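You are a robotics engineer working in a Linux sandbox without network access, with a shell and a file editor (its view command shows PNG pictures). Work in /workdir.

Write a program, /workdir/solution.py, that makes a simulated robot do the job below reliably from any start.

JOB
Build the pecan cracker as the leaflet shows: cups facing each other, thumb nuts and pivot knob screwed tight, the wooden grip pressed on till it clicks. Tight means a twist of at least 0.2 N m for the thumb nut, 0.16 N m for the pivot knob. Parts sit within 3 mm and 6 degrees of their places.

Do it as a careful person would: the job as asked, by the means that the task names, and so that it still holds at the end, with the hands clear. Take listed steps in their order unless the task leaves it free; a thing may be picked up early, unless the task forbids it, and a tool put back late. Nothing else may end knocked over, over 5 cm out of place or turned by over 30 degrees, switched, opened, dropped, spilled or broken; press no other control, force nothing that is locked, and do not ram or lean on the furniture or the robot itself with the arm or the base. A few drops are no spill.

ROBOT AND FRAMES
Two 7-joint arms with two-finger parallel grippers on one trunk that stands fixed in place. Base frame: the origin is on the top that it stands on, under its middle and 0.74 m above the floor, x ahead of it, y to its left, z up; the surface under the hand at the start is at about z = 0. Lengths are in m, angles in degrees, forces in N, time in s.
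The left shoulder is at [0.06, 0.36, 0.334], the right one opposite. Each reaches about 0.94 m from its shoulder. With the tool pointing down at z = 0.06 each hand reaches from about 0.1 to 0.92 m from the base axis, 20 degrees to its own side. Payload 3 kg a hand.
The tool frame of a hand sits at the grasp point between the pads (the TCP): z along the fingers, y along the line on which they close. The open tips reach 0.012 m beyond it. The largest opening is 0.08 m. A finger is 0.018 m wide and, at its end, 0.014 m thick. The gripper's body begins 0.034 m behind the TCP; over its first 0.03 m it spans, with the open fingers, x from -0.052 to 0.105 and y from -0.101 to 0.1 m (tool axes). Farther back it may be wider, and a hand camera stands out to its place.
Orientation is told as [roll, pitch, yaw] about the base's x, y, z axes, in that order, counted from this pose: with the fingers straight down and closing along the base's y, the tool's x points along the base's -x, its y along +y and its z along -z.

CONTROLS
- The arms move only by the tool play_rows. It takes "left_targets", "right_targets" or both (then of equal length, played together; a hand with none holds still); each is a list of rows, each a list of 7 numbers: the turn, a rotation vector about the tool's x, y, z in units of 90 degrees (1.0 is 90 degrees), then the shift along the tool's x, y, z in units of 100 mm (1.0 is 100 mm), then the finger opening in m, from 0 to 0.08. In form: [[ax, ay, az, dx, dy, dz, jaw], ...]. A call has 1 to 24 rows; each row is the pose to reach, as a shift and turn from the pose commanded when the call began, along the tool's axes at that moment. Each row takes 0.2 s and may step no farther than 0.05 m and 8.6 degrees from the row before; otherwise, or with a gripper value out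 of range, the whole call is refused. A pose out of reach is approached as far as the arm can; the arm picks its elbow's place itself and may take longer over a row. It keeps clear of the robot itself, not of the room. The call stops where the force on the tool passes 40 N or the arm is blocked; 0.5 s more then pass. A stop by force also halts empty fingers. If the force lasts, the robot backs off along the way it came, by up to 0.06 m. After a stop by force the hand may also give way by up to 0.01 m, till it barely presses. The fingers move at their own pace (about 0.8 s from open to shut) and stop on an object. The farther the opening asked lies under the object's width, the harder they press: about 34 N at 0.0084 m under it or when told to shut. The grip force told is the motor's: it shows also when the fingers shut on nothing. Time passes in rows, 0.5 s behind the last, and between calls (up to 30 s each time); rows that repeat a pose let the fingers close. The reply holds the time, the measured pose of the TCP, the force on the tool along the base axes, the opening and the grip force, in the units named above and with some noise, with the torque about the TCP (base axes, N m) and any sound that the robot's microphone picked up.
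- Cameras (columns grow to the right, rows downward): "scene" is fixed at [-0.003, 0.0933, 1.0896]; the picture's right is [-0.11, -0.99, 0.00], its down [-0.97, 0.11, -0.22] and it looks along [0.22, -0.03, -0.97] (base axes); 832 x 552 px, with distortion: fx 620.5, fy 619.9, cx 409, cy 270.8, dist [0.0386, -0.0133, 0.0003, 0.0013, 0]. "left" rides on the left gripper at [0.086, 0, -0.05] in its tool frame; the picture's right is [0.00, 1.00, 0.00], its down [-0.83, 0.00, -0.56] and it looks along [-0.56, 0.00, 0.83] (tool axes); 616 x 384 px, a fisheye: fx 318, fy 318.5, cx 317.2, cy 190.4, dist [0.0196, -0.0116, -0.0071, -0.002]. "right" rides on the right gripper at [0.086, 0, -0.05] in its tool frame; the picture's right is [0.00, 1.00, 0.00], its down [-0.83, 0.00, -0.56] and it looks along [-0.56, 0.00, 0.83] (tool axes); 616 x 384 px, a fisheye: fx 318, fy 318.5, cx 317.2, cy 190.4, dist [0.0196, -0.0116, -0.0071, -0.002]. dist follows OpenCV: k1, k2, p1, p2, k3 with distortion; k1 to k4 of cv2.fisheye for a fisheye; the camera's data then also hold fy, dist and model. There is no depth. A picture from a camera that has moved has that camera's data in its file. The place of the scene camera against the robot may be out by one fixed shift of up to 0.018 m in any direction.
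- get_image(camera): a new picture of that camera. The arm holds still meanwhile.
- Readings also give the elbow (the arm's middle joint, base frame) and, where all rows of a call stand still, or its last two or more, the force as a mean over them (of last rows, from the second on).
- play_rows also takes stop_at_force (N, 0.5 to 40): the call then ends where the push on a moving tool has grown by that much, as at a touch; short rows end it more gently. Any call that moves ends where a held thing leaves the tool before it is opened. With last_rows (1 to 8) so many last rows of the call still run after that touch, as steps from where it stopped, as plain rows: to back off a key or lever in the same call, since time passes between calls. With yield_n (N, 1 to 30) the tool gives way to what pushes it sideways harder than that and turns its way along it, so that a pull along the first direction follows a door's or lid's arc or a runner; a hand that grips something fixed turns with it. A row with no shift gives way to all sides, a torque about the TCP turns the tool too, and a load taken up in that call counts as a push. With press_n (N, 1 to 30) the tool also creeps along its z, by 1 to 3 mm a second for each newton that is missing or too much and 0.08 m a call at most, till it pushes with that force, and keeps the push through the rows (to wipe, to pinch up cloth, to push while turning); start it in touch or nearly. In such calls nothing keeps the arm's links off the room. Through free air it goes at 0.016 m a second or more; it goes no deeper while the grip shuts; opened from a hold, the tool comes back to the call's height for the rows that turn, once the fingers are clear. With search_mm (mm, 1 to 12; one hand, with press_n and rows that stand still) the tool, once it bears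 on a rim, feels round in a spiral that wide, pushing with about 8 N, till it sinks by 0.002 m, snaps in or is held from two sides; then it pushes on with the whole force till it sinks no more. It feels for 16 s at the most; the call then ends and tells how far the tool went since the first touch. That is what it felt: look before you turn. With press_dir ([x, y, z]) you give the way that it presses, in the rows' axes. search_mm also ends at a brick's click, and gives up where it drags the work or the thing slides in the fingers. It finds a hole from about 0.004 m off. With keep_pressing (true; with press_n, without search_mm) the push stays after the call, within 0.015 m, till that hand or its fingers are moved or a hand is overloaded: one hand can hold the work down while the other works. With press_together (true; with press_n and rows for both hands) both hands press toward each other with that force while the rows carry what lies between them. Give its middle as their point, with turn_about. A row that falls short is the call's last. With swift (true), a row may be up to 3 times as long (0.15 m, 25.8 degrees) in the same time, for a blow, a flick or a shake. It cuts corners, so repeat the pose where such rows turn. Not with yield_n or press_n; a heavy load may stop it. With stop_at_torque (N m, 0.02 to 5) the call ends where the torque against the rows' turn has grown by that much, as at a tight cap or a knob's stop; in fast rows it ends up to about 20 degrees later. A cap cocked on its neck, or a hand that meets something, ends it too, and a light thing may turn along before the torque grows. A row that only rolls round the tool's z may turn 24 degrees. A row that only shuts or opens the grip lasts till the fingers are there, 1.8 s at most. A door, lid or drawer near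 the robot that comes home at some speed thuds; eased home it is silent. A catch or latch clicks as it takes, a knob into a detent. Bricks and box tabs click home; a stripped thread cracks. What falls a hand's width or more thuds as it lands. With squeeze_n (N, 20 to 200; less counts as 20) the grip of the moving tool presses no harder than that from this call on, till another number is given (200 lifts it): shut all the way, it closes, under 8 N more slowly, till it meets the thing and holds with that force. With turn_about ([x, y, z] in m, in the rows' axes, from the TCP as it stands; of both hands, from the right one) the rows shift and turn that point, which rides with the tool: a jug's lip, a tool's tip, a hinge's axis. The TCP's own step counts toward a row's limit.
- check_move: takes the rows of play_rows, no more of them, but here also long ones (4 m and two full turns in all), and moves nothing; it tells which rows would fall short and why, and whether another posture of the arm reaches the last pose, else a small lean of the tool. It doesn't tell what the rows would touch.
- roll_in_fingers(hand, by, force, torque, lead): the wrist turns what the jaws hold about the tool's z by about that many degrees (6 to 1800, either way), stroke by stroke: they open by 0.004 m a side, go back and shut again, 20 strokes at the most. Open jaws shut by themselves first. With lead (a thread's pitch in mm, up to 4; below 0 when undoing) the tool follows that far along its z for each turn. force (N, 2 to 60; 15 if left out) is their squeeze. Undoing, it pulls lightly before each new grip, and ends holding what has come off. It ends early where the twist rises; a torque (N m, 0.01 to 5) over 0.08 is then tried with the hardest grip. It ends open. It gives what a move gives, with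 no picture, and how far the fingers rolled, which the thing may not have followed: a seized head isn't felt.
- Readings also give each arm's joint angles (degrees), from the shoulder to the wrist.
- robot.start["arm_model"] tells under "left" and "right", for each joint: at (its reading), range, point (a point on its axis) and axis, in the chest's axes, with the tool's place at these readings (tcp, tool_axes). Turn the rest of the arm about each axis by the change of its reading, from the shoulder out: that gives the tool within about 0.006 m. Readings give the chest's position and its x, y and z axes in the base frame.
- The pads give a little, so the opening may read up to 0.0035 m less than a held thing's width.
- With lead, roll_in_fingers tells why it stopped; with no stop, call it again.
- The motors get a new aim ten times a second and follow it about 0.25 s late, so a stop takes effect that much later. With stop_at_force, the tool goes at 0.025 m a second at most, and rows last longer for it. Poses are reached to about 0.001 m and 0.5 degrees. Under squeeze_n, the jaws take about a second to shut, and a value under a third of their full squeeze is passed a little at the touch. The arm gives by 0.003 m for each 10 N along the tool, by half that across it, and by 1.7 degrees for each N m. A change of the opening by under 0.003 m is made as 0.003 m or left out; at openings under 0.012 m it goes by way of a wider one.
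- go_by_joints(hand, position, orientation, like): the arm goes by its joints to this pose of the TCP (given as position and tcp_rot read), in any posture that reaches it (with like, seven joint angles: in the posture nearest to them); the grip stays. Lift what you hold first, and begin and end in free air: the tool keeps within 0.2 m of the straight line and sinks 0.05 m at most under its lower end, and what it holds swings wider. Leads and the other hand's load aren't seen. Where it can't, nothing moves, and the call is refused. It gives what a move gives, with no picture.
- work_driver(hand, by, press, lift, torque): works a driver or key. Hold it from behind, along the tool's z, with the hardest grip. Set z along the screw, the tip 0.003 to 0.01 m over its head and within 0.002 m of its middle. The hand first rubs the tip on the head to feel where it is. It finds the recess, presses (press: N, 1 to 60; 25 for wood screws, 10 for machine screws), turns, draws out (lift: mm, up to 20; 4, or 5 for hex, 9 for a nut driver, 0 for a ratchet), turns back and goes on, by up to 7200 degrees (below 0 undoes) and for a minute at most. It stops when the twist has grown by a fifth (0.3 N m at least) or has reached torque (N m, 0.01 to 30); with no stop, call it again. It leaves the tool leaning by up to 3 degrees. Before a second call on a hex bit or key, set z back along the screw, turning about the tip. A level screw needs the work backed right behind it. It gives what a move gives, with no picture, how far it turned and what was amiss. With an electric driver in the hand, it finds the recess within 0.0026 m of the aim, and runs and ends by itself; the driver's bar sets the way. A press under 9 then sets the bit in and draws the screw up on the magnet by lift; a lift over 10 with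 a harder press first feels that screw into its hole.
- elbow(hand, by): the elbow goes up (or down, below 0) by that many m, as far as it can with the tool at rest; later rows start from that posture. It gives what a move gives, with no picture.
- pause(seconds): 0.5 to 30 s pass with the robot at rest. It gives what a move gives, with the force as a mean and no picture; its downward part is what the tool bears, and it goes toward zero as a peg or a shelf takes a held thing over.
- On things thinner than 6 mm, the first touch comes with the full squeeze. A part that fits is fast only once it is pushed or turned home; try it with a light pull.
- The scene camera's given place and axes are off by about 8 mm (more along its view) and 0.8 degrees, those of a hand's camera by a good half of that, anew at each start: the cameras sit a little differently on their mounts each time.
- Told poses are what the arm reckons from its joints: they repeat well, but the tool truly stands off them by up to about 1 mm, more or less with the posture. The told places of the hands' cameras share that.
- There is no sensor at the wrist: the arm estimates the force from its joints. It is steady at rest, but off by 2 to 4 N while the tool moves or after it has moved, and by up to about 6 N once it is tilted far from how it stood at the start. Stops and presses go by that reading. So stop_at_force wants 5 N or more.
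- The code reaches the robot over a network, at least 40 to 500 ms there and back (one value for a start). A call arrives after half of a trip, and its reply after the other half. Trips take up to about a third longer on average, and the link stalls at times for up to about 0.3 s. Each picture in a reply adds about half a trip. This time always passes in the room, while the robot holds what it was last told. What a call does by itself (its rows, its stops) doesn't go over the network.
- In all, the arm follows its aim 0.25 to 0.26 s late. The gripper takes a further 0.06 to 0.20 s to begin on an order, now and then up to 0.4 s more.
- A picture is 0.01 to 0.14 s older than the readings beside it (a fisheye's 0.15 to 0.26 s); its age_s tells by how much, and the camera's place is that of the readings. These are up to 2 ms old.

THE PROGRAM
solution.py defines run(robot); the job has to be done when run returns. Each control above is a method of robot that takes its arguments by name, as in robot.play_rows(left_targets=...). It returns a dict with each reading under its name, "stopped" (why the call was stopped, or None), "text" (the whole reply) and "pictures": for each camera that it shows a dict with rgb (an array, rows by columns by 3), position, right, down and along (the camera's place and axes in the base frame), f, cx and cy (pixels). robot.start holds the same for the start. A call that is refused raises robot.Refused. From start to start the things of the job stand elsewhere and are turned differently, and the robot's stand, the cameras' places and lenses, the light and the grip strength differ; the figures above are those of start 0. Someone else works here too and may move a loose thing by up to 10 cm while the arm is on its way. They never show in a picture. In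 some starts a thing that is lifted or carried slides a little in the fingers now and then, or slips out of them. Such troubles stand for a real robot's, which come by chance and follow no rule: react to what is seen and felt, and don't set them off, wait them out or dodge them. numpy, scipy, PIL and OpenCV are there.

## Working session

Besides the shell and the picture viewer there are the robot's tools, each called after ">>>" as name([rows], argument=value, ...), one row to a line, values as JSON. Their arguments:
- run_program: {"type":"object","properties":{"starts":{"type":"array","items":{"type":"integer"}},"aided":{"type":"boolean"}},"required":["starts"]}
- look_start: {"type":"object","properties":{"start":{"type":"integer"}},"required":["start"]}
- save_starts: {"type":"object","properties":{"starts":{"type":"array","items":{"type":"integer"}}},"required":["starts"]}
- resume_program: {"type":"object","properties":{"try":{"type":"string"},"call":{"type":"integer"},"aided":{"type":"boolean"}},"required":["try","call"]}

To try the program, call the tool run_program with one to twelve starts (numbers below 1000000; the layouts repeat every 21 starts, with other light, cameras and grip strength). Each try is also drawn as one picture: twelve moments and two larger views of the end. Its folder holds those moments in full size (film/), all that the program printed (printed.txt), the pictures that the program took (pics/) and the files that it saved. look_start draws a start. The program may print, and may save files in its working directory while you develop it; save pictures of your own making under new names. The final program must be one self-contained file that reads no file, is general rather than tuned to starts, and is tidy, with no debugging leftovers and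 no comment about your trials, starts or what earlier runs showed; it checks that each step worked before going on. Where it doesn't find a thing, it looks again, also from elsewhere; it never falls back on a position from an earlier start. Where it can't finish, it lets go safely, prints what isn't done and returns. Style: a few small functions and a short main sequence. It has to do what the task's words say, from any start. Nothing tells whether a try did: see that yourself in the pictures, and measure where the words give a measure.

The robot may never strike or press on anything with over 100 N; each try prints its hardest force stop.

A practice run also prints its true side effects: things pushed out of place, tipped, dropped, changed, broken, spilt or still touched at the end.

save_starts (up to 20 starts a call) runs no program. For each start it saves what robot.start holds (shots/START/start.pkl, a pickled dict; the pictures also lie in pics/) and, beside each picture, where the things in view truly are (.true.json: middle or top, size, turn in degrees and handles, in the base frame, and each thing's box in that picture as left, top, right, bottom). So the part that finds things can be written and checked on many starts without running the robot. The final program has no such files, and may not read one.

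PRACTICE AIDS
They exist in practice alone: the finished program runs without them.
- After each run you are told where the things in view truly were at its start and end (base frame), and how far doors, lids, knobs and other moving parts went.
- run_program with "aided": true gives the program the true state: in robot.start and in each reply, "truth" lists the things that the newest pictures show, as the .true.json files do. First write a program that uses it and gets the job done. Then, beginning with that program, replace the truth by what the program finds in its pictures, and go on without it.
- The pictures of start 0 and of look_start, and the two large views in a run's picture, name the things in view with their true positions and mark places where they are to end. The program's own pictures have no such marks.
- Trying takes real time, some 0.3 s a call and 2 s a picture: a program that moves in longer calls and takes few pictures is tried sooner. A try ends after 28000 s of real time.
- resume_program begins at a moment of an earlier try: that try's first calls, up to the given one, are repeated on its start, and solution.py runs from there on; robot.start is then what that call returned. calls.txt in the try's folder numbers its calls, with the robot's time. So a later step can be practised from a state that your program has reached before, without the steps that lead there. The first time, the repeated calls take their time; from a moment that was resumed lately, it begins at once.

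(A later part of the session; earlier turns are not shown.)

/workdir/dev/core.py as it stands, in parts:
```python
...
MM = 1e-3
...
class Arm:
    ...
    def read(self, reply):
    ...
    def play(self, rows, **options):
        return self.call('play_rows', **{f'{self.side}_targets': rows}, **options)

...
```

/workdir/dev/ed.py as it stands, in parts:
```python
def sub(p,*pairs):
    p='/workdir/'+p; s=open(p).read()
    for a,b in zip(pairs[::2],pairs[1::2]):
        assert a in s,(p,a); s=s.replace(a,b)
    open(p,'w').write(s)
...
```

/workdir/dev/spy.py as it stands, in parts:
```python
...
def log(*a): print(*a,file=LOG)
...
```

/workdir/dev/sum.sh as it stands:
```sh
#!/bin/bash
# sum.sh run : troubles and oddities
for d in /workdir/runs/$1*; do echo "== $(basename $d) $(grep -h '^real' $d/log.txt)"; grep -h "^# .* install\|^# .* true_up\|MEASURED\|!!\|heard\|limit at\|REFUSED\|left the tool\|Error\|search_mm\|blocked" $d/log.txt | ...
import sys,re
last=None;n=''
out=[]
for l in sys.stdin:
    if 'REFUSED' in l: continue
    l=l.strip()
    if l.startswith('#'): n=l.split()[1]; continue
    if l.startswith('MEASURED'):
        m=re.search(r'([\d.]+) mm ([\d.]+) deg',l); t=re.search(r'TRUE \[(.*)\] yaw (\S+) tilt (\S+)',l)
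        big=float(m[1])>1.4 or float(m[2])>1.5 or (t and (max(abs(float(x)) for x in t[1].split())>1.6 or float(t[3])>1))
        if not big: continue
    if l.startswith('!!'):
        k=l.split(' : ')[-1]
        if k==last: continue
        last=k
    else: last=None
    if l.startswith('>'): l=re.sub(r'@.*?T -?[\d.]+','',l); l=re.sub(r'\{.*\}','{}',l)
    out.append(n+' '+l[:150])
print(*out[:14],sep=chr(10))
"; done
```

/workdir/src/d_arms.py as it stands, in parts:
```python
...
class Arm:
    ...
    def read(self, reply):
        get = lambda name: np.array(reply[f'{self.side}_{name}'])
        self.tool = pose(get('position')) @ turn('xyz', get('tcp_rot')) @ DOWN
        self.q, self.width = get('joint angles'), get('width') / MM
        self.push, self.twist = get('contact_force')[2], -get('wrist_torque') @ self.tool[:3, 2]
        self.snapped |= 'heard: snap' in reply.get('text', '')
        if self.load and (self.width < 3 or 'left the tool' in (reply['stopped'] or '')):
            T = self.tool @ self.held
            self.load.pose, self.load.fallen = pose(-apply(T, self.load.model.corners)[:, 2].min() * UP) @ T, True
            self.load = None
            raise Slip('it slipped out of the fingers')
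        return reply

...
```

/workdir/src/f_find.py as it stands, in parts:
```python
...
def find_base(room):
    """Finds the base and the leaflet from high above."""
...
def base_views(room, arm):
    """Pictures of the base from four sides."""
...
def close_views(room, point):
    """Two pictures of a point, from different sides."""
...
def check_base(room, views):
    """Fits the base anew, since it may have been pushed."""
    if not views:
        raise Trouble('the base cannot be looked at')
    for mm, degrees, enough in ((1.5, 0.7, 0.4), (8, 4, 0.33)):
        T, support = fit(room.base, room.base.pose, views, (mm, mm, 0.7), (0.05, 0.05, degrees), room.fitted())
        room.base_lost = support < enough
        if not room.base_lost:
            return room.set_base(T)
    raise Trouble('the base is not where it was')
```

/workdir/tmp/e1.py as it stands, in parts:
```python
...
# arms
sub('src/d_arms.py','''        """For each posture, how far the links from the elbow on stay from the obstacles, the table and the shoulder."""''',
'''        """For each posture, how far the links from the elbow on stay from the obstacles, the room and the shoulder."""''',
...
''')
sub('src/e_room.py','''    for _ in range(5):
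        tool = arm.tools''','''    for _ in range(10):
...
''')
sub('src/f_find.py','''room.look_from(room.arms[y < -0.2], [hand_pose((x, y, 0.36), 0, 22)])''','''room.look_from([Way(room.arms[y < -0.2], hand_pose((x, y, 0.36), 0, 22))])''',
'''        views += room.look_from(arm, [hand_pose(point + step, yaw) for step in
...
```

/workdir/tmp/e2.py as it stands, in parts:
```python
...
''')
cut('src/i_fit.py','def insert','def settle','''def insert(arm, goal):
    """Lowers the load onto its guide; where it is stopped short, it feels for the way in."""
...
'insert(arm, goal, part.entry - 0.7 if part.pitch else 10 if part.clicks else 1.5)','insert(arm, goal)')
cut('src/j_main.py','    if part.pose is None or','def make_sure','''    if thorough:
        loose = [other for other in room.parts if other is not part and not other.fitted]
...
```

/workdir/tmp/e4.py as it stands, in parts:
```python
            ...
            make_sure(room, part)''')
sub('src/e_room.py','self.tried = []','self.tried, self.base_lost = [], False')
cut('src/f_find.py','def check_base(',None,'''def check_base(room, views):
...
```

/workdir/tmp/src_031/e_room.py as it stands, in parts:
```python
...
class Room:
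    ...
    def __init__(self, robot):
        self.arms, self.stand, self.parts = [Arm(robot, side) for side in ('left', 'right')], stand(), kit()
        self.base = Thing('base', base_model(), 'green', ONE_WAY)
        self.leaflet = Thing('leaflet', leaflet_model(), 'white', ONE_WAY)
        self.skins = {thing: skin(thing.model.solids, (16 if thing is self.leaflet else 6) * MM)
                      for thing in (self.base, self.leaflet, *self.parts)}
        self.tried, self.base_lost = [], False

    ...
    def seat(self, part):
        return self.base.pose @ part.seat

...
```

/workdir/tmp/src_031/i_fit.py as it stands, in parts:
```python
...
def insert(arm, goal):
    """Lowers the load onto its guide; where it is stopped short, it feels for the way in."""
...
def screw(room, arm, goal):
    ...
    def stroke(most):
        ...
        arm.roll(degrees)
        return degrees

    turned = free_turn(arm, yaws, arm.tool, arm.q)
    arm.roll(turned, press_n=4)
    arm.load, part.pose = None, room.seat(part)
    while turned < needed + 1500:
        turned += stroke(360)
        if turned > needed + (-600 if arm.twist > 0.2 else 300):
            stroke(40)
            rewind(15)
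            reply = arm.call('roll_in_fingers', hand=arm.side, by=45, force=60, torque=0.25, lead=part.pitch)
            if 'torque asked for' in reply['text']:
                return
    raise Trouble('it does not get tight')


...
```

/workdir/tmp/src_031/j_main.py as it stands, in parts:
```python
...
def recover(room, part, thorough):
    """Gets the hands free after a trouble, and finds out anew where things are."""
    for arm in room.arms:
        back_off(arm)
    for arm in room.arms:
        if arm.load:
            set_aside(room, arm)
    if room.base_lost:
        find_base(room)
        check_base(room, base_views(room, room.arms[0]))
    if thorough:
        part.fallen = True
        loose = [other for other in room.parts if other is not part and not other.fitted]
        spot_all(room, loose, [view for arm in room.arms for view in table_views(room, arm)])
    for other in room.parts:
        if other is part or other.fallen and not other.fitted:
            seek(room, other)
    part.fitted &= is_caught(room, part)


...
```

```bash
cd /workdir; cat > dev/t44.py <<'E'
import re,glob,sys,numpy as np
for f in sorted(glob.glob('/workdir/runs/036_*/log.txt')+glob.glob('/workdir/runs/030_*/log.txt')+glob.glob('/workdir/runs/029_*/log.txt')):
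    L=open(f).read().splitlines(); name=''
    for i,l in enumerate(L):
        if l.startswith('#') and ' install ' in l: name=l.split(' install ')[1]
        if l.startswith('#') and ' screw ' in l:
            yaw=None; tot=0; seq=[]; j=i
            k=i-1
            while not L[k].strip().startswith('>'): k-=1
            m=re.search(r'@ \[(.*?)\] \[(.*?)\]',L[k]); yaw=float(m[2].split(',')[2]); z0=float(m[1].split()[2])
            T0=None
            for j in range(i+1,len(L)):
                l=L[j]
                if l.startswith('#') or l.startswith('!!'): break
                m=re.search(r'@ \[(.*?)\] \[(.*?)\] w([\d.]+) F \[(.*?)\] T (\S+)',l)
                if not m: continue
                y=float(m[2].split(',')[2]); w=float(m[3]); F=np.array(m[4].split(','),float); T=float(m[5])
                if 'roll_in' in l: seq.append('R%s%s'%(re.search(r'rolled: (\d+)',l)[1],'!' if 'asked for' in l else ''))
                elif re.search(r' (\d+)x\[0 0 0\]',l) and w<(35 if 'knob' in name else 27.5):
                    d=(yaw-y)%360; tot+=d; seq.append('%d(%.0f,%.0f)'%(tot,100*(T-T0 if T0 is not None else 0),np.hypot(*F[:2])))
                yaw=y; T0=T
            b=next((x for x in L[j:j+25] if 'fit base' in x),'')
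            b=re.search(r'moved \[(.*?)\] \[(.*?)\]',b)
            print(f.split('/')[3][4:],name[:5],'z%.1f'%z0,' '.join(seq[-7:]),'|',b and (b[1].split()[:2],b[2].split()[2]))
E
python3 dev/t44.py | cut -c1-200 | head -90
```

```text
start22 thumb z80.3 1301(-3,1) 1561(22,3) 1816(13,6) 2076(7,5) 2331(48,2) 2371(12,3) R0! | (['-0.4', '-0.2'], '-0.3')
start22 thumb z89.2 1961(8,3) 2241(28,4) 2521(20,4) 2801(45,1) 3081(2,1) 3121(-5,1) R1! | (['-0.1', '0.1'], '-0.1')
start22 thumb z87.1 1351(9,8) 1616(-11,3) 1886(11,2) 2156(15,2) 2426(35,4) 2466(14,2) R0! | (['-0.2', '0.1'], '0.1')
start22 pivot z80.0 1833(9,6) 1964(-6,6) 2004(12,4) R45 2134(17,1) 2173(32,2) R2! | (['-0.1', '-0.3'], '0.3')
start27 thumb z82.3 1291(18,1) 1546(-2,3) 1801(-1,5) 2056(-2,4) 2310(50,2) 2350(-2,2) R0! | (['-0.', '0.'], '-0.1')
start27 thumb z87.5 1861(0,5) 2127(-11,5) 2392(-11,5) 2657(1,2) 2923(1,3) 2963(30,4) R1! | (['0.9', '0.3'], '-0.2')
start27 thumb z86.5 1350(10,4) 1621(4,4) 1886(20,4) 2156(23,3) 2421(45,1) 2461(3,5) R0! | (['-0.3', '-0.'], '-0.')
start27 pivot z80.1 1886(18,1) 1926(-4,4) R45 2052(5,2) 2176(46,2) 2215(67,2) R1! | (['-1.2', '0.'], '-0.7')
start30 thumb z80.9 1305(-10,4) 1566(-2,3) 1826(5,1) 2086(-20,1) 2346(31,3) 2386(26,1) R1! | (['-0.3', '0.2'], '0.')
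start30 thumb z88.4 1340(13,2) 1610(9,2) 1881(3,3) 2151(-6,1) 2420(24,3) 2460(1,1) R20! | (['-0.', '0.3'], '-0.1')
start30 thumb z86.6 1550(19,4) 1810(-9,4) 2070(21,5) 2330(18,3) 2590(16,0) 2630(29,3) R2! | (['-0.2', '0.4'], '-0.2')
start30 pivot z80.9 1747(-16,7) 1873(1,10) 1998(-10,11) 2123(-7,9) 2253(41,4) 2292(58,5) R0! | (['-0.1', '-0.1'], '-0.3')
start32 thumb z81.5 1296(4,4) 1557(-1,4) 1818(-17,5) 2073(5,4) 2333(33,1) 2372(34,3) R15! | (['0.2', '0.1'], '0.')
start32 thumb z87.0 1572(16,4) 1832(10,7) 2093(4,4) 2353(14,2) 2613(-10,1) 2653(18,2) R1! | (['0.', '-0.'], '-0.')
start32 thumb z89.1 1591(12,4) 1856(-1,1) 2122(-6,8) 2387(17,1) 2646(32,4) 2686(15,2) R19! | (['0.2', '-0.1'], '0.')
start32 pivot z81.1 1767(3,5) 1872(6,4) 1977(-6,6) 2082(13,5) 2187(29,5) 2226(28,4) R1! | (['-1.3', '0.5'], '-0.4')
start33 thumb z80.2 1640(4,5) 1911(-7,6) 2185(4,2) 2455(8,4) 2730(22,5) 2770(25,2) R21! | (['0.1', '0.2'], '0.2')
start33 thumb z86.7 1575(-11,2) 1836(4,4) 2096(-9,3) 2356(25,2) 2616(-22,4) 2656(39,3) R1! | (['-0.2', '-0.1'], '-0.2')
start33 thumb z87.3 1825(10,3) 2085(-22,5) 2345(14,5) 2605(-6,2) 2866(-28,1) 2905(39,2) R2! | (['-0.2', '-0.2'], '-0.1')
start33 pivot z81.1 1825(-3,1) 1945(-10,4) 2066(-21,2) 2185(0,2) 2305(46,4) 2345(-16,1) R0! | (['-0.5', '-0.6'], '-0.3')
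start35 thumb z80.9 1332(-9,4) 1597(-9,5) 1863(-10,9) 2128(-5,2) 2393(19,4) 2433(3,3) R16! | (['0.1', '-0.2'], '0.1')
start35 thumb z86.5 1991(6,5) 2280(31,2) 2320(41,1) R45 2610(42,3) 2650(10,3) R1! | (['-0.6', '0.2'], '-0.3')
start35 thumb z86.9 1315(13,1) 1575(-16,8) 1836(0,4) 2096(16,1) 2355(33,1) 2396(14,2) R0! | (['0.1', '-0.2'], '0.1')
start35 pivot z81.2 1777(19,5) 1887(4,3) 1997(-14,4) 2103(-15,4) 2207(34,4) 2247(21,2) R1! | (['-0.7', '-0.3'], '0.3')
start36 thumb z79.6 1635(4,5) 1905(0,6) 2175(46,7) 2444(21,1) 2714(16,3) 2753(5,3) R1! | (['0.', '-0.2'], '0.1')
start36 thumb z86.4 1321(-5,8) 1586(-28,5) 1851(2,8) 2116(-1,4) 2381(13,2) 2421(10,5) R11! | (['0.1', '-0.2'], '-0.')
start36 thumb z86.8 1326(-1,4) 1592(2,5) 1852(-2,1) 2112(0,6) 2377(37,0) 2417(1,1) R0! | (['-0.1', '0.2'], '-0.')
start36 pivot z80.3 2077(-21,3) 2208(-4,3) 2338(5,3) 2467(2,6) 2597(-4,2) 2638(-12,6) R0! | (['1.', '0.2'], '-0.3')
start39 thumb z80.5 1577(10,7) 1837(2,5) 2097(27,6) 2358(23,2) 2618(12,1) 2658(28,4) R1! | (['0.1', '1.'], '0.')
start39 thumb z89.6 2632(11,1) R45 2917(20,6) 3177(-21,3) 3437(-9,3) 3477(47,2) R2! | (['0.2', '-0.2'], '-0.1')
start39 thumb z88.9 3125(33,3) 3410(38,5) 3449(39,3) R45 3739(18,5) 3779(15,3) R1! | (['-0.2', '-0.2'], '-0.1')
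start39 pivot z80.2 2200(18,2) 2310(20,3) 2420(36,2) 2530(32,5) 2640(16,3) 2680(35,4) R1! | (['-0.9', '0.7'], '-0.4')
start40 thumb z80.1 1596(17,2) 1861(7,5) 2127(7,4) 2392(2,5) 2657(3,4) 2697(16,5) R1! | (['-0.3', '0.2'], '-0.')
start40 thumb z86.8 1310(-8,4) 1570(7,3) 1830(-2,3) 2090(-1,3) 2350(22,3) 2390(33,2) R1! | (['-0.3', '0.1'], '0.1')
start40 thumb z89.3 2392(28,3) 2656(5,2) 2921(10,3) 3186(0,3) 3451(17,2) 3490(21,5) R1! | (['0.5', '-0.1'], '-0.')
start40 pivot z80.4 1695(-13,9) 1815(-2,5) 1936(2,9) 2056(-7,4) 2176(19,3) 2215(69,3) R0! | (['-0.1', '-0.'], '0.2')
start41 thumb z80.6 1566(9,2) 1826(2,4) 2087(-6,5) 2347(-2,7) 2606(32,1) 2646(13,3) R1! | (['0.', '0.1'], '-0.1')
start41 thumb z87.1 1576(-1,4) 1836(15,3) 2096(-12,8) 2356(12,3) 2616(25,5) 2656(5,4) R19! | (['0.1', '-0.4'], '-0.')
start41 thumb z87.2 1832(4,5) 2092(-27,5) 2352(17,4) 2612(6,4) 2872(2,3) 2912(18,3) R1! | (['-0.1', '-0.2'], '-0.1')
start41 pivot z80.7 1763(12,4) 1888(3,3) 2013(-3,3) 2138(19,6) 2263(49,3) 2302(66,2) R1! | (['-0.3', '0.3'], '-0.5')
start43 thumb z79.9 1822(0,8) 2083(13,6) 2343(-29,4) 2603(2,2) 2864(9,3) 2903(21,3) R2! | (['-0.', '-0.3'], '-0.')
start43 thumb z88.8 2777(1,2) 3052(15,2) 3327(26,1) 3602(2,3) 3877(-10,1) 3917(5,8) R1! | (['-0.8', '0.2'], '-0.2')
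start43 thumb z86.1 2347(42,4) 2387(-25,2) R45 2671(-8,2) 2931(3,1) 2971(12,0) R1! | (['0.', '-0.4'], '0.')
start43 pivot z81.1 1678(26,5) 1783(2,4) 1888(-1,4) 1993(-4,7) 2098(8,2) 2138(7,2) R10! | (['0.4', '-0.3'], '-0.1')
start46 thumb z80.1 1576(19,2) 1837(-18,5) 2097(-7,3) 2357(6,3) 2617(26,1) 2657(14,1) R1! | (['-0.4', '-0.2'], '-0.')
start46 thumb z88.5 1350(-1,3) 1621(-6,3) 1891(16,2) 2161(-14,3) 2431(25,5) 2471(1,3) R19! | (['-0.2', '-0.1'], '-0.')
start46 thumb z86.7 1695(21,4) 1975(22,1) 2015(0,2) R45 2305(35,2) 2344(31,0) R1! | (['-0.2', '0.4'], '-0.')
start46 pivot z79.4 2092(4,3) 2221(29,1) 2351(19,2) 2481(24,1) 2611(19,1) 2650(20,6) R1! | (['0.1', '0.6'], '-0.1')
start47 thumb z79.0 1085(9,0) 1360(4,3) 1630(7,5) 1901(-8,3) 2171(-2,2) 2211(-5,3) R16! | (['0.2', '0.6'], '0.')
start47 thumb z88.5 2355(3,5) 2615(8,6) 2875(22,6) 3135(8,3) 3395(-5,8) 3435(28,1) R9! | (['-0.2', '-0.6'], '-0.2')
start47 thumb z88.8 1595(-1,1) 1855(-1,2) 2115(11,3) 2375(-3,2) 2635(22,1) 2675(-13,1) R1! | (['0.', '-0.1'], '-0.')
start47 pivot z80.5 1698(14,8) 1828(5,7) 1958(1,4) 2088(0,2) 2218(35,2) 2258(8,4) R1! | (['-0.3', '-0.2'], '0.1')
start50 thumb z80.1 1576(-2,3) 1836(16,2) 2097(2,6) 2356(11,4) 2616(17,4) 2656(31,3) R19! | (['-0.5', '0.3'], '0.1')
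start50 thumb z87.1 1580(9,2) 1841(-13,0) 2100(-3,4) 2361(6,1) 2621(-12,3) 2662(5,5) R1! | (['0.1', '0.'], '-0.')
start50 thumb z86.3 1555(-8,3) 1815(13,4) 2075(7,4) 2335(3,3) 2595(18,2) 2635(21,2) R2! | (['-0.1', '0.1'], '-0.1')
start50 pivot z80.2 2363(20,5) 2452(15,5) 2542(-4,4) 2632(8,6) 2721(11,7) 2761(67,6) R0! | (['-0.9', '1.3'], '-0.4')
start52 thumb z82.0 2615(23,1) 2655(5,4) R45 2935(5,3) 3195(-3,3) 3235(14,2) R10! | (['0.', '-0.3'], '-0.')
start52 thumb z87.1 1571(-1,1) 1831(0,1) 2091(-6,1) 2351(16,1) 2611(12,1) 2650(34,3) R1! | (['-0.1', '-0.1'], '-0.1')
start52 thumb z86.9 2085(0,1) 2345(33,4) 2385(0,3) R45 2670(8,2) 2710(17,1) R1! | (['-0.4', '-0.1'], '-0.')
start52 pivot z80.3 1883(-6,6) 2009(1,3) 2134(1,2) 2258(27,3) 2383(41,1) 2422(31,1) R1! | (['-0.6', '0.'], '-0.1')
start59 thumb z80.2 1576(6,5) 1837(5,4) 2097(-3,5) 2352(4,5) 2612(1,3) 2652(5,4) R2! | (['-0.', '-0.5'], '-0.2')
start59 thumb z86.9 1572(7,2) 1832(-5,4) 2092(5,2) 2347(-5,5) 2607(-19,2) 2648(-7,2) R2! | (['-0.', '0.2'], '0.')
start59 thumb z87.2 1311(5,3) 1571(0,3) 1831(12,2) 2092(4,2) 2352(28,3) 2392(19,4) R19! | (['-0.4', '-0.'], '-0.1')
start59 pivot z80.1 2029(-5,8) 2153(23,12) 2278(22,3) 2403(2,4) 2527(44,5) 2567(41,3) R1! | (['-0.9', '-0.6'], '-0.5')
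start60 thumb z80.5 1316(-5,4) 1576(-7,3) 1836(12,2) 2096(9,4) 2355(37,7) 2395(51,3) R19! | (['0.', '-0.4'], '-0.')
start60 thumb z89.1 2097(-2,3) 2357(0,2) 2617(14,2) 2877(-30,2) 3137(-6,3) 3177(17,1) R1! | (['-0.', '-0.3'], '-0.')
start60 thumb z89.2 1986(-3,1) 2271(8,2) 2556(30,1) 2841(4,2) 3126(30,1) 3165(37,4) R20! | (['-0.1', '0.'], '-0.2')
start60 pivot z80.9 1818(-5,6) 1923(-1,7) 2029(-4,4) 2134(26,5) 2238(83,3) 2278(29,2) R0! | (['-0.1', '-0.7'], '0.')
start116 thumb z83.0 2322(2,2) 2577(-17,3) 2832(7,3) 3087(15,4) 3343(5,2) 3382(-8,3) R10! | (['0.1', '-0.5'], '-0.')
start116 thumb z86.8 1831(-15,5) 2091(-11,3) 2351(19,6) 2611(-7,1) 2871(-3,2) 2911(15,3) R1! | (['0.3', '-0.4'], '-0.')
start116 thumb z86.3 1575(-12,3) 1835(20,4) 2101(15,5) 2366(12,4) 2631(-3,2) 2671(-15,2) R2! | (['0.1', '-0.'], '-0.1')
start116 pivot z80.7 2196(28,3) 2301(12,9) 2406(0,6) 2511(-11,9) 2616(-8,9) 2721(40,11) 2827(-9,20) | None
start117 thumb z82.4 1370(-12,4) 1644(0,2) 1919(3,6) 2194(35,5) 2468(74,4) 2508(37,2) R0! | (['0.', '0.'], '0.2')
start117 thumb z86.6 1575(4,4) 1835(-12,2) 2096(6,2) 2356(-23,1) 2616(-4,3) 2656(13,1) R2! | (['0.', '-0.2'], '-0.1')
start117 thumb z86.4 1311(-19,0) 1571(4,5) 1831(-9,4) 2091(-12,3) 2351(35,5) 2391(5,2) R0! | (['0.1', '-0.3'], '0.')
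start117 pivot z80.9 1695(-2,10) 1816(-4,5) 1936(-14,5) 2056(0,7) 2175(81,2) 2214(43,3) R0! | (['-0.5', '0.4'], '-0.2')
start118 thumb z80.5 1567(-1,3) 1827(8,1) 2088(-3,5) 2348(19,1) 2608(6,1) 2648(26,5) R1! | (['-0.', '-0.2'], '-0.')
start118 thumb z87.2 1602(-9,4) 1872(0,3) 2137(-6,4) 2408(3,4) 2677(14,3) 2717(4,7) R1! | (['0.9', '0.6'], '-0.')
start118 thumb z86.4 2093(-4,9) 2353(47,1) 2393(-3,1) R45 2678(12,3) 2718(9,2) R20! | (['0.1', '0.'], '-0.1')
start118 pivot z81.3 1760(-6,2) 1885(21,1) 2010(10,5) 2136(0,3) 2261(37,6) 2300(23,6) R1! | (['-0.1', '0.1'], '-0.1')
start119 thumb z80.5 1595(16,6) 1860(6,3) 2125(-3,3) 2390(-11,2) 2650(5,1) 2690(18,1) R1! | (['-0.3', '0.'], '-0.')
start119 thumb z87.1 1565(17,4) 1826(-22,1) 2086(4,3) 2346(8,1) 2606(45,4) 2645(49,2) R15! | (['0.1', '0.1'], '0.')
start119 thumb z86.7 1837(-3,2) 2097(10,2) 2356(18,3) 2616(34,3) 2876(21,1) 2916(-8,2) R1! | (['0.1', '-0.2'], '0.1')
start119 pivot z81.8 1912(-5,7) 2012(5,6) 2053(2,8) R45 2153(12,10) 2193(-11,5) R28! | (['-2.2', '0.1'], '0.5')
start120 thumb z80.6 1365(5,4) 1635(-7,3) 1905(-1,5) 2175(3,1) 2445(1,4) 2485(-8,3) R26! | (['-0.5', '0.4'], '0.2')
start120 thumb z90.8 1855(6,2) 2121(-11,1) 2386(-2,0) 2651(17,3) 2916(40,4) 2956(31,5) R2! | (['-0.1', '-0.'], '0.')
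start120 thumb z87.3 1321(-9,0) 1586(7,4) 1851(3,1) 2111(-3,2) 2375(19,1) 2415(-13,4) R20! | (['-0.3', '0.3'], '-0.')
start120 pivot z80.2 1876(-2,1) 2001(19,4) 2042(1,1) R45 2166(36,2) 2206(24,1) R1! | (['-0.8', '0.2'], '-0.1')
start121 thumb z80.1 1560(-11,4) 1820(0,2) 2075(6,2) 2335(-2,1) 2595(1,3) 2635(23,1) R2! | (['0.3', '-0.'], '-0.2')
start121 thumb z90.0 2311(43,3) 2565(15,4) 2825(24,3) 3080(34,4) 3339(40,3) 3378(53,6) R20! | (['-0.1', '0.2'], '-0.')
```

```bash
cd /workdir; python3 - <<'E'
import sys; sys.path.insert(0,'dev')
from ed import *
sub('src/i_fit.py',"        if turned > needed + (-600 if arm.twist > 0.2 else 300):\n            stroke(40)\n","        if turned > needed - 500:\n            turned += stroke(40)\n")
sub('src/d_arms.py',"        self.q, self.width = get('joint angles'), get('width') / MM\n        self.push, self.twist = get('contact_force')[2], -get('wrist_torque') @ self.tool[:3, 2]\n",
"        self.q, self.width, self.push = get('joint angles'), get('width') / MM, get('contact_force')[2]\n")
sub('src/j_main.py',"""    if room.base_lost:
        find_base(room)
        check_base(room, base_views(room, room.arms[0]))
""","""    try:
        check_base(room, close_views(room, room.seat(part)[:3, 3]))
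    except Trouble:
        find_base(room)
        check_base(room, base_views(room, room.arms[0]))
""")
sub('src/f_find.py',"""        room.base_lost = support < enough
        if not room.base_lost:
""","""        if support > enough:
""")
sub('src/e_room.py',"self.tried, self.base_lost = [], False","self.tried = []")
E
grep -n "twist\|base_lost" src/*.py; N=90 W=260 dev/lg.sh 036_start132 "install shell pan"
```

```text
src/d_arms.py:113:            twist = Rotation.from_matrix(goals[:, :3, :3] @ tools[:, :3, :3].transpose(0, 2, 1)).as_rotvec()
src/d_arms.py:114:            error = np.c_[goals[:, :3, 3] - tools[:, :3, 3], 0.3 * twist]
src/d_arms.py:122:                change = np.outer(np.degrees((twist * axes[:, 6]).sum(1)), np.arange(7) == 6)
src/d_arms.py:161:        twist = Rotation.from_matrix(way[:3, :3]).as_rotvec(degrees=True)
src/d_arms.py:162:        count = np.clip(np.ceil(max(norm(way[:3, 3]) / MM / step, norm(twist) / 7)), 1, 24)
src/d_arms.py:163:        return [[*(t * twist / 90).tolist(), *(t * way[:3, 3] * 10).tolist(), self.opening * MM]
# 81 install shell pan
 direct_ways shell pan 0 [] 0.0s
 rough_ways shell pan 4 [('l', 12.3, 68), ('l', 13.5, 59), ('r', 19.8, 80)] 12.6s
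 blocker shell pan None
 drag_ways shell pan 76 [('r', 5.3, 0), ('r', 5.4, 0), ('r', 5.6, 0)] 39.0s
# 81 drag shell pan
 > 89 167s r 1x[0. 0. 0.] @ [ 71.8 220.4 95. ] [-0.1, -20.0, 107.0] w0.0 F [2.4, 0.5, 0.7] T 0.07 
 fit shell pan [91] (4, 4, 0.5) -> 0.73 moved [ 0.7 -0.8 0. ] [-0. -0. -0.1]
 > 92 170s r 2x[3. 0.1 6.7] sf @ [ 71.7 219.8 88.6] [-0.1, -20.0, 107.0] w0.0 F [1.4, 1.1, 1.6] T 0.07 
 > 93 173s r 15x[19.8 -0.1 54.5] sf @ [ 71.4 220.2 30.4] [0.0, -20.0, 106.5] w0.0 F [1.2, 1.8, 0.7] T 0.09 
 > 94 176s r 8x[-0. 0. -0.] {'press_n': 4, 'press_dir': [0.34202014332566877, -0.0, 0.9396926207859083]} @ [ 71.5 220.1 25.2] [-0.1, -20.0, 106.5] w0.0 F [1.8, 0.7, 4.1] T 0.13 
 > 95 181s r 24x[101.6 -52.1 -36.9] {'press_n': 4, 'press_dir': [0.34202014332566877, -0.0, 0.9396926207859083]} @ [152. 131.1 24.4] [0.0, -20.0, 106.5] w0.0 F [1.7, 2.6, 0.4] T -0.05 
# 95 let_go right
 > 96 183s r 1x[ 0. -0. -0.] @ [151.9 131.3 24.4] [0.0, -20.0, 106.5] w8.1 F [1.8, 2.4, 0.4] T -0.05 
 > 97 185s r 4x[-10.3 0. -28.2] @ [151.7 131.3 53.8] [0.0, -20.0, 106.5] w8.1 F [0.8, 1.1, 0.7] T -0.05 
# 97 seek shell pan
# 97 inspect shell pan
 best_sighting shell pan [101, 104] 0.81 ([104.0, 145.0, 5.0], 'lean 0', array([-0., 0., 1.])) | TRUE [] 5.7s
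 direct_ways shell pan 2 [('r', 3.6, 68), ('r', 7.0, 59)] 0.1s
# 104 pick shell pan
 > 106 205s r 1x[ 0. -0. 0.] @ [121.7 150.1 83.2] [0.1, -0.2, 14.0] w68.4 F [2.4, 0.1, 1.7] T 0.17 
 fit shell pan [108] (4, 4, 0.5) -> 0.87 moved [ 0.8 -0.5 -0.3] [-0. 0. 0.1]
 > 109 208s r 3x[-0.7 -1.1 8.3] sf @ [122.2 149.1 75. ] [-0.3, 0.1, 13.5] w68.4 F [2.4, 1.4, 2.1] T 0.19 
 > 110 211s r 15x[-0.6 0.3 57.1] sf @ [122.8 149.7 30.3] [0.0, -0.1, 14.0] w68.4 F [0.2, 0.0, 1.4] T -0.01 [62, 30, 18, 132, -26, 21, 88] TOUCH
!! TROUBLE in pick shell pan : the hand met something
!! TROUBLE in install shell pan : the hand met something
# 110 recover shell pan
 > 111 216s r 20x[ -0.1 0. -79.7] {'stop_at_force': 12} @ [122.9 148.5 109.7] [0.0, -0.1, 14.0] w68.4 F [1.5, 0.3, -1.6] T 0.02 
# 111 seek shell pan
# 111 inspect shell pan
 best_sighting shell pan [114, 118] 0.82 ([105.0, 145.0, 5.0], 'lean 0', array([-0., 0., 1.])) | TRUE [] 5.9s
# 118 install shell pan
 direct_ways shell pan 3 [('r', 8.5, 68), ('r', 11.1, 59), ('r', 14.1, 56)] 0.2s
 rough_ways shell pan 19 [('r', 2.6, 68), ('r', 2.9, 68), ('r', 2.9, 68)] 2.8s
# 118 pick shell pan
 > 120 251s r 1x[ 0. -0. 0.] @ [112.5 147. 78. ] [0.1, 0.0, -165.8] w68.4 F [1.9, 1.2, 0.8] T -0.02 
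 fit shell pan [122] (4, 4, 0.5) -> 0.81 moved [-1.5 -0.8 -0.1] [ 0. -0. 0.1]
 > 123 254s r 2x[-1.5 0.5 7.8] sf @ [111.3 146.3 70.6] [0.1, 0.0, -165.8] w68.4 F [1.9, 1.6, 1.0] T 0.02 
 > 124 257s r 15x[-0.1 0.1 57.4] sf @ [110.6 146.4 30.2] [0.5, 0.0, -165.8] w68.4 F [1.0, 0.7, 0.8] T 0.14 [59, 31, 22, 132, -30, 22, -89] TOUCH
!! TROUBLE in pick shell pan : the hand met something
!! TROUBLE in install shell pan : the hand met something
# 124 recover shell pan
 > 125 262s r 20x[ 0. 0.7 -79.8] {'stop_at_force': 12} @ [111.4 145.9 110. ] [0.1, 0.0, -165.8] w68.4 F [1.9, 0.8, 0.1] T 0.09 
# 125 seek shell pan
# 125 inspect shell pan
 best_sighting shell pan [128, 131] 0.84 ([104.0, 145.0, 4.0], 'lean 0', array([0., 0., 1.])) | TRUE [] 4.8s
# 131 install shell pan
 direct_ways shell pan 2 [('r', 8.4, 68), ('r', 11.3, 59)] 0.1s
 rough_ways shell pan 46 [('r', 4.5, 68), ('r', 4.7, 68), ('r', 4.7, 68)] 3.5s
# 131 pick shell pan
 > 134 288s r 1x[ 0. -0. 0.] @ [111.5 147. 80.4] [0.0, 30.1, 14.5] w68.4 F [0.8, 2.7, 1.2] T 0.33 
 fit shell pan [136] (4, 4, 0.5) -> 0.88 moved [0.6 0.9 0.4] [ 0. -0. -0.2]
 > 137 290s r 2x[-4.6 0.2 5.9] sf @ [112.8 147.7 73.3] [0.0, 30.1, 13.9] w68.4 F [0.5, 2.9, 1.4] T 0.43 
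 > 138 293s r 15x[-28.3 -0.2 49.7] sf @ [112.5 147.4 32.8] [-0.3, 30.1, 13.8] w68.4 F [-0.1, 1.8, 1.7] T 0.41 [38, 40, 38, 124, 2, 40, 56] TOUCH
!! TROUBLE in pick shell pan : the hand met something
!! TROUBLE in install shell pan : the hand met something
# 138 recover shell pan
 > 139 298s r 20x[ 38.7 -0.3 -66.8] {'stop_at_force': 12} @ [112.6 146.4 110.2] [0.2, 29.8, 14.6] w68.4 F [0.3, 2.2, -0.6] T 0.22 
# 192 spot_all 
 spot anvil [257. 174. 16.]
 spot ram [ 98. 104. 17.]
 spot keeper plate [ 235. -259. 4.]
 spot thumb nut [367. 317. 7.]
 spot thumb nut [347. 182. 7.]
 spot thumb nut [414. 174. 7.]
 spot spacer [490. -99. 10.]
 spot lever [ 378. -301. 13.]
 spot pivot knob [101. -80. 8.]
 spot toggle link [ 256. -423. 4.]
 spot grip [ 454. -406. 14.]
 spot shell guard [495. 298. 28.]
# 192 seek shell pan
# 192 inspect shell pan
 best_sighting shell pan [199, 202] 0.89 ([104.0, 145.0, 4.0], 'lean 0', array([0., 0., 1.])) | TRUE [] 5.3s
# 202 install shell pan
 direct_ways shell pan 0 [] 0.0s
 rough_ways shell pan 4 [('r', 20.7, 67), ('r', 21.7, 58), ('r', 27.0, 80)] 18.8s
 blocker shell pan ram
 drag_ways shell pan 68 [('r', 4.8, 0), ('r', 5.1, 0), ('r', 5.1, 0)] 37.3s
 rough_ways ram 16 [('r', 8.1, 26), ('r', 8.3, 26), ('r', 8.7, 26)] 8.0s
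# 202 pick ram
 > 213 458s r 1x[0. 0. 0.] @ [ 63. 99.6 101.8] [0.0, -25.2, -155.0] w26.1 F [1.9, 1.9, 0.4] T 0.26 
 fit ram [215] (4, 4, 0.5) -> 0.71 moved [ 0.3 -0.2 0.1] [0. 0. 0.3]
 > 216 461s r 2x[3.6 0.6 7.1] sf @ [63.5 98.9 93.7] [0.0, -24.5, -155.0] w26.1 F [0.2, 2.1, 1.0] T 0.43 
 > 217 465s r 15x[23.7 -0.1 51.7] sf @ [63.5 98.3 36.8] [0.0, -25.0, -154.6] w26.1 F [1.3, 2.7, 0.6] T 0.37 
 fit ram [215, 219] (1.5, 1.5, 0.5) -> 0.67 moved [ 0.3 0.1 -0. ] [-0. 0. 0.1]
 > 220 467s r 1x[ 0.7 -0.6 -0.1] sf @ [63.9 99.5 36.8] [0.0, -25.0, -154.6] w26.1 F [0.7, 1.9, 0.4] T 0.36 
 > 221 468s r 1x[ 0. 0. -0.] @ [63.8 99.4 36.8] [0.0, -25.0, -154.6] w7.4 F [0.8, 1.7, 0.5] T 0.36 
 fit ram [223] (0.3, 0.5, 0.2) -> 0.66 moved [-0.2 0.1 -0. ] [-0. 0. 0.]
 > 224 471s r 4x[-27.5 0. -58.9] @ [ 63.5 99.3 101.7] [0.0, -25.1, -154.6] w7.5 F [0.5, 1.7, -2.6] T 0.3 
```

```bash
cd /workdir; dev/sum.sh 036_start133; grep -n "stuck" runs/036_start133/log.txt | head -2; awk '/install thumb nut/{c++} c>=1' runs/036_start133/log.txt | grep -v "^    look\|go_by_joints   @" | sed -e 's/play_rows //' -e 's/  */ /g' | grep -B22 -A45 -m1 "stuck" | cut -c1-330
```

```text
== 036_start133 real 2936 s cpu 507 s
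449 !! TROUBLE in install thumb nut : it is stuck
449 > 467 789s l go_by_joints    [42, 27, -50, 159, 21, 65, -22] stopped (left hand): the held thing left the tool; the commanded pose is now the measured
449 !! TROUBLE in set_aside left : it slipped out of the fingers
479 > 516 874s l play_rows 4x[  0.1  -0.  -65. ]   [-32, 2, 11, 166, -2, 12, -139] stopped in row 4 (left hand): the held thing left the tool; the command
479 !! TROUBLE in install thumb nut : it slipped out of the fingers
903 > 930 1683s l play_rows 1x[0. 0. 0.] {}  [49, 23, 2, 130, -2, 27, -53] the left tool went since the first touch: [0.0, 0.0, 0.0] | stopped in row 1 (l
1106 > 1149 2021s l play_rows 8x[-6.9  0.1  2.2] {}  [62, 56, 2, 80, 4, 117, 4] heard: snap | stopped in row 8 (left hand): the force on the tool changed b
1168 !! TROUBLE in pick shell guard : it is not where it was
610:!! TROUBLE in install thumb nut : it is stuck
 fit thumb nut [446, 449] 4 -> 0.85 moved [-0.3 0.1 -0.6] [ 0. -0. -0.]
 merit thumb nut 0.85
 MEASURED thumb nut 0.2 mm 0.0 deg [0. 0.1 0.1] [ 0. 0. -0.] | 
# 449 true_up thumb nut
# 449 install thumb nut
 direct_ways thumb nut 0 [] 0.2s
 rough_ways thumb nut 4 [('l', 8.8, 44), ('l', 9.5, 44), ('l', 9.9, 35)] 5.1s
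 blocker thumb nut None
 drag_ways thumb nut 0 [] 2.8s
# 449 pick thumb nut
 REFUSED 450 go_by_joints it found no way there; nothing moved
 > 451 765s l 5x[64.9 38.3 38.2] @ [239.3 370.8 78.2] [-0.9, 42.8, 0.8] w32.1 F [3.0, -2.6, -1.4] T -0.41 
 > 452 767s l 4x[58.4 23.4 38.8] @ [170.6 391.8 89. ] [0.2, 56.9, 15.1] w32.1 F [1.7, -1.3, 0.1] T -0.36 
 > 453 768s l 1x[0. 0. 0.] @ [170.7 391.8 89.3] [0.2, 56.9, 15.1] w44.1 F [1.7, -1.5, 0.6] T -0.37 
 fit thumb nut [455] (4, 4, 0.5) -> 0.79 moved [ 0.4 0. -0.1] [-0. 0. -0.]
 > 456 770s l 3x[-6.6 1.1 4.9] {'stop_at_force': 8} @ [170.4 392.9 80.6] [0.2, 56.9, 15.1] w44.1 F [2.3, -1.8, 2.7] T -0.4 
 > 457 774s l 15x[-47.1 -0.2 31.3] {'stop_at_force': 8} @ [169.6 392.2 24.5] [0.2, 56.9, 15.2] w44.1 F [1.1, 0.5, 1.4] T -0.3 
 fit thumb nut [455, 459] (1.5, 1.5, 0.5) -> 0.84 moved [ 0. -0. -0.3] [-0. 0. -0.]
 > 460 776s l 1x[-0.9 0.4 0.1] {'stop_at_force': 8} @ [170.6 392.6 23.6] [0.2, 56.9, 15.1] w44.1 F [1.1, 0.5, 1.4] T -0.29 
 > 461 778s l 1x[0. 0. 0.] @ [170.6 392.6 23.6] [0.2, 56.9, 15.1] w24.6 F [1.4, 0.3, 1.6] T -0.31 
 fit thumb nut [463] (0.3, 0.5, 0.2) -> 0.78 moved [-0.1 -0.2 -0. ] [ 0. -0. 0.1]
 > 464 781s l 4x[ 54.5 0.1 -35.5] @ [170.2 393.3 48.8] [-0.1, 56.9, 15.0] w24.6 F [0.7, -0.6, -2.7] T -0.32 [47, 26, -50, 164, 26, 62, -22] left hand out of reach, approached as far as the arm can: row 2 (row 2: the arm would meet the robot's body; short by 0.007 m and 0.0 degrees)
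!! TROUBLE in install thumb nut : it is stuck
# 464 recover thumb nut
 > 465 782s l 16x[ 51.3 -0.1 -33.4] {'stop_at_force': 12} @ [169.9 393.3 50.8] [-0.1, 56.9, 15.0] w24.6 F [1.3, -0.6, -1.8] T -0.34 [47, 25, -50, 165, 26, 62, -21] left hand out of reach, approached as far as the arm can: row 2 (row 2: the arm would meet the robot's body; short by 0.006 m and 0.0 degrees)
 > 466 783s l 15x[ 49.6 -0.1 -32.3] {'stop_at_force': 12} @ [170.2 393.4 53.4] [-0.1, 56.8, 15.0] w24.6 F [1.6, -1.0, -1.3] T -0.43 [48, 24, -51, 165, 25, 62, -21] left hand out of reach, approached as far as the arm can: row 2 (row 2: the arm would meet the robot's body; short by 0.006 m and 0.0 degrees)
# 466 set_aside left
 spare_ways left 4 [('l', 3.1, 35), ('l', 3.1, 35), ('l', 3.7, 35)] 3.8s
!! TROUBLE in set_aside left : it slipped out of the fingers
!! TROUBLE in recover thumb nut : it slipped out of the fingers
# 467 recover thumb nut
# 467 let_go left
 > 468 790s l 1x[ 0. -0. 0.] @ [198.6 421.4 53.1] [-0.1, 56.9, 15.0] w8.1 F [-0.5, -3.0, 0.0] T -0.51 
 > 469 791s l 1x[0. 0. 0.] @ [198.6 421.4 53.1] [-0.1, 56.9, 15.0] w8.1 F [-0.5, -3.1, 0.1] T -0.51 
 > 470 795s l 15x[ 47.7 -0.1 -31.1] {'stop_at_force': 12} @ [198.8 421.3 109.9] [-0.1, 56.8, 15.0] w8.1 F [0.8, -2.1, -0.8] T -0.43 
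# 470 seek thumb nut
# 470 inspect thumb nut
 best_sighting thumb nut [475, 479] 0.78 ([192.0, 418.0, 7.0], 'lean 0', array([0., 0., 1.])) | TRUE [] 2.2s
# 479 install thumb nut
 direct_ways thumb nut 0 [] 0.2s
 rough_ways thumb nut 14 [('l', 3.9, 44), ('l', 4.0, 44), ('l', 4.2, 44)] 2.3s
# 479 pick thumb nut
 > 482 819s l 1x[-0. -0. 0.] @ [192.1 418.3 81.4] [0.2, 49.8, 45.2] w44.1 F [-0.7, -0.4, -1.1] T -0.21 
 fit thumb nut [484] (4, 4, 0.5) -> 0.79 moved [ 0.2 0.3 -0. ] [ 0. -0. -0.]
 > 485 822s l 2x[-6.2 -0.6 5. ] {'stop_at_force': 8} @ [192.5 417.5 73.7] [-0.3, 50.1, 44.8] w44.1 F [-0.8, -0.3, 2.4] T -0.19 
 > 486 825s l 15x[-44.2 0.5 36.3] {'stop_at_force': 8} @ [192.2 418. 16.5] [-0.3, 50.1, 44.8] w44.1 F [-0.2, 0.5, 0.3] T -0.15 
 fit thumb nut [484, 488] (1.5, 1.5, 0.5) -> 0.82 moved [ 0.1 0.1 -0.2] [ 0. 0. -0.]
 > 489 828s l 1x[-0.6 -0.3 -0.2] {'stop_at_force': 8} @ [193.2 418.6 16.3] [0.5, 49.9, 45.4] w44.1 F [0.0, -0.8, -1.5] T -0.25 
 > 490 829s l 1x[ 0. -0. 0.] @ [193.1 418.5 15.8] [0.4, 49.9, 45.4] w24.6 F [0.2, 0.6, -0.9] T -0.22 
 fit thumb nut [492] (0.3, 0.5, 0.2) -> 0.72 moved [-0. -0.2 -0.1] [ 0. -0. 0.]
 > 493 832s l 4x[ 49.7 0.3 -41.9] @ [192.9 418.5 81.1] [0.4, 49.9, 45.4] w24.6 F [-1.1, -0.4, -1.3] T -0.27 
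# 493 set_aside left
 spare_ways left 4 [('l', 3.4, 35), ('l', 3.4, 35), ('l', 3.6, 35)] 4.8s
# 497 check_hold left
 fit thumb nut [497] (0.2, 0.2, 0.2) -> 0.68 moved [0. 0. 0.] [ 0. 0. -0.]
 fit thumb nut [497] (3, 0.4, 3) -> 0.74 moved [0.7 0.2 0.2] [ 0. -0. -0.]
 fit thumb nut [497] (3, 0.4, 3) -> 0.74 moved [0.4 0.2 0.4] [ 0. -1.6 -0. ]
 fit thumb nut [497] (6, 0.4, 6) -> 0.74 moved [0.4 0.2 0.4] [ 0. -2.2 -0. ]
 > 498 843s l 9x[-27.1 -0.7 22.5] {'stop_at_force': 8} @ [380.3 480.5 45.6] [0.5, 49.9, 45.5] w24.6 F [-0.2, -1.2, 0.3] T -0.22 
 > 499 847s l 16x[-24. -0.1 20.3] {'stop_at_force': 8} @ [380.7 480.5 15.7] [0.4, 49.9, 45.4] w24.6 F [0.0, -0.3, 7.7] T -0.32 
# 499 let_go left
 > 500 848s l 1x[ 1.3 0. -1.1] @ [380.4 480.3 16.4] [0.5, 49.8, 45.5] w24.6 F [1.5, 0.1, 1.4] T -0.36 
 > 501 849s l 1x[-0. -0. -0.] @ [380.4 480.3 16.4] [0.5, 49.9, 45.5] w35.7 F [1.5, 0.3, 1.8] T -0.35 
 > 502 852s l 9x[ 49.7 0.4 -41.9] @ [380.4 480.3 81.1] [0.5, 49.8, 45.5] w35.7 F [-0.5, -0.4, -1.6] T -0.24 
 direct_ways thumb nut 44 [('l', 2.9, 44), ('l', 2.9, 44), ('l', 2.9, 44)] 0.7s
# 502 pick thumb nut
 > 505 861s l 1x[0. 0. 0.] @ [379.8 480.4 80.2] [0.0, 0.1, -120.0] w43.5 F [-0.2, 0.4, -1.4] T -0.19 
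 fit thumb nut [507] (4, 4, 0.5) -> 0.76 moved [-0.8 -0.5 -0.2] [ 0. -0. 0.]
```

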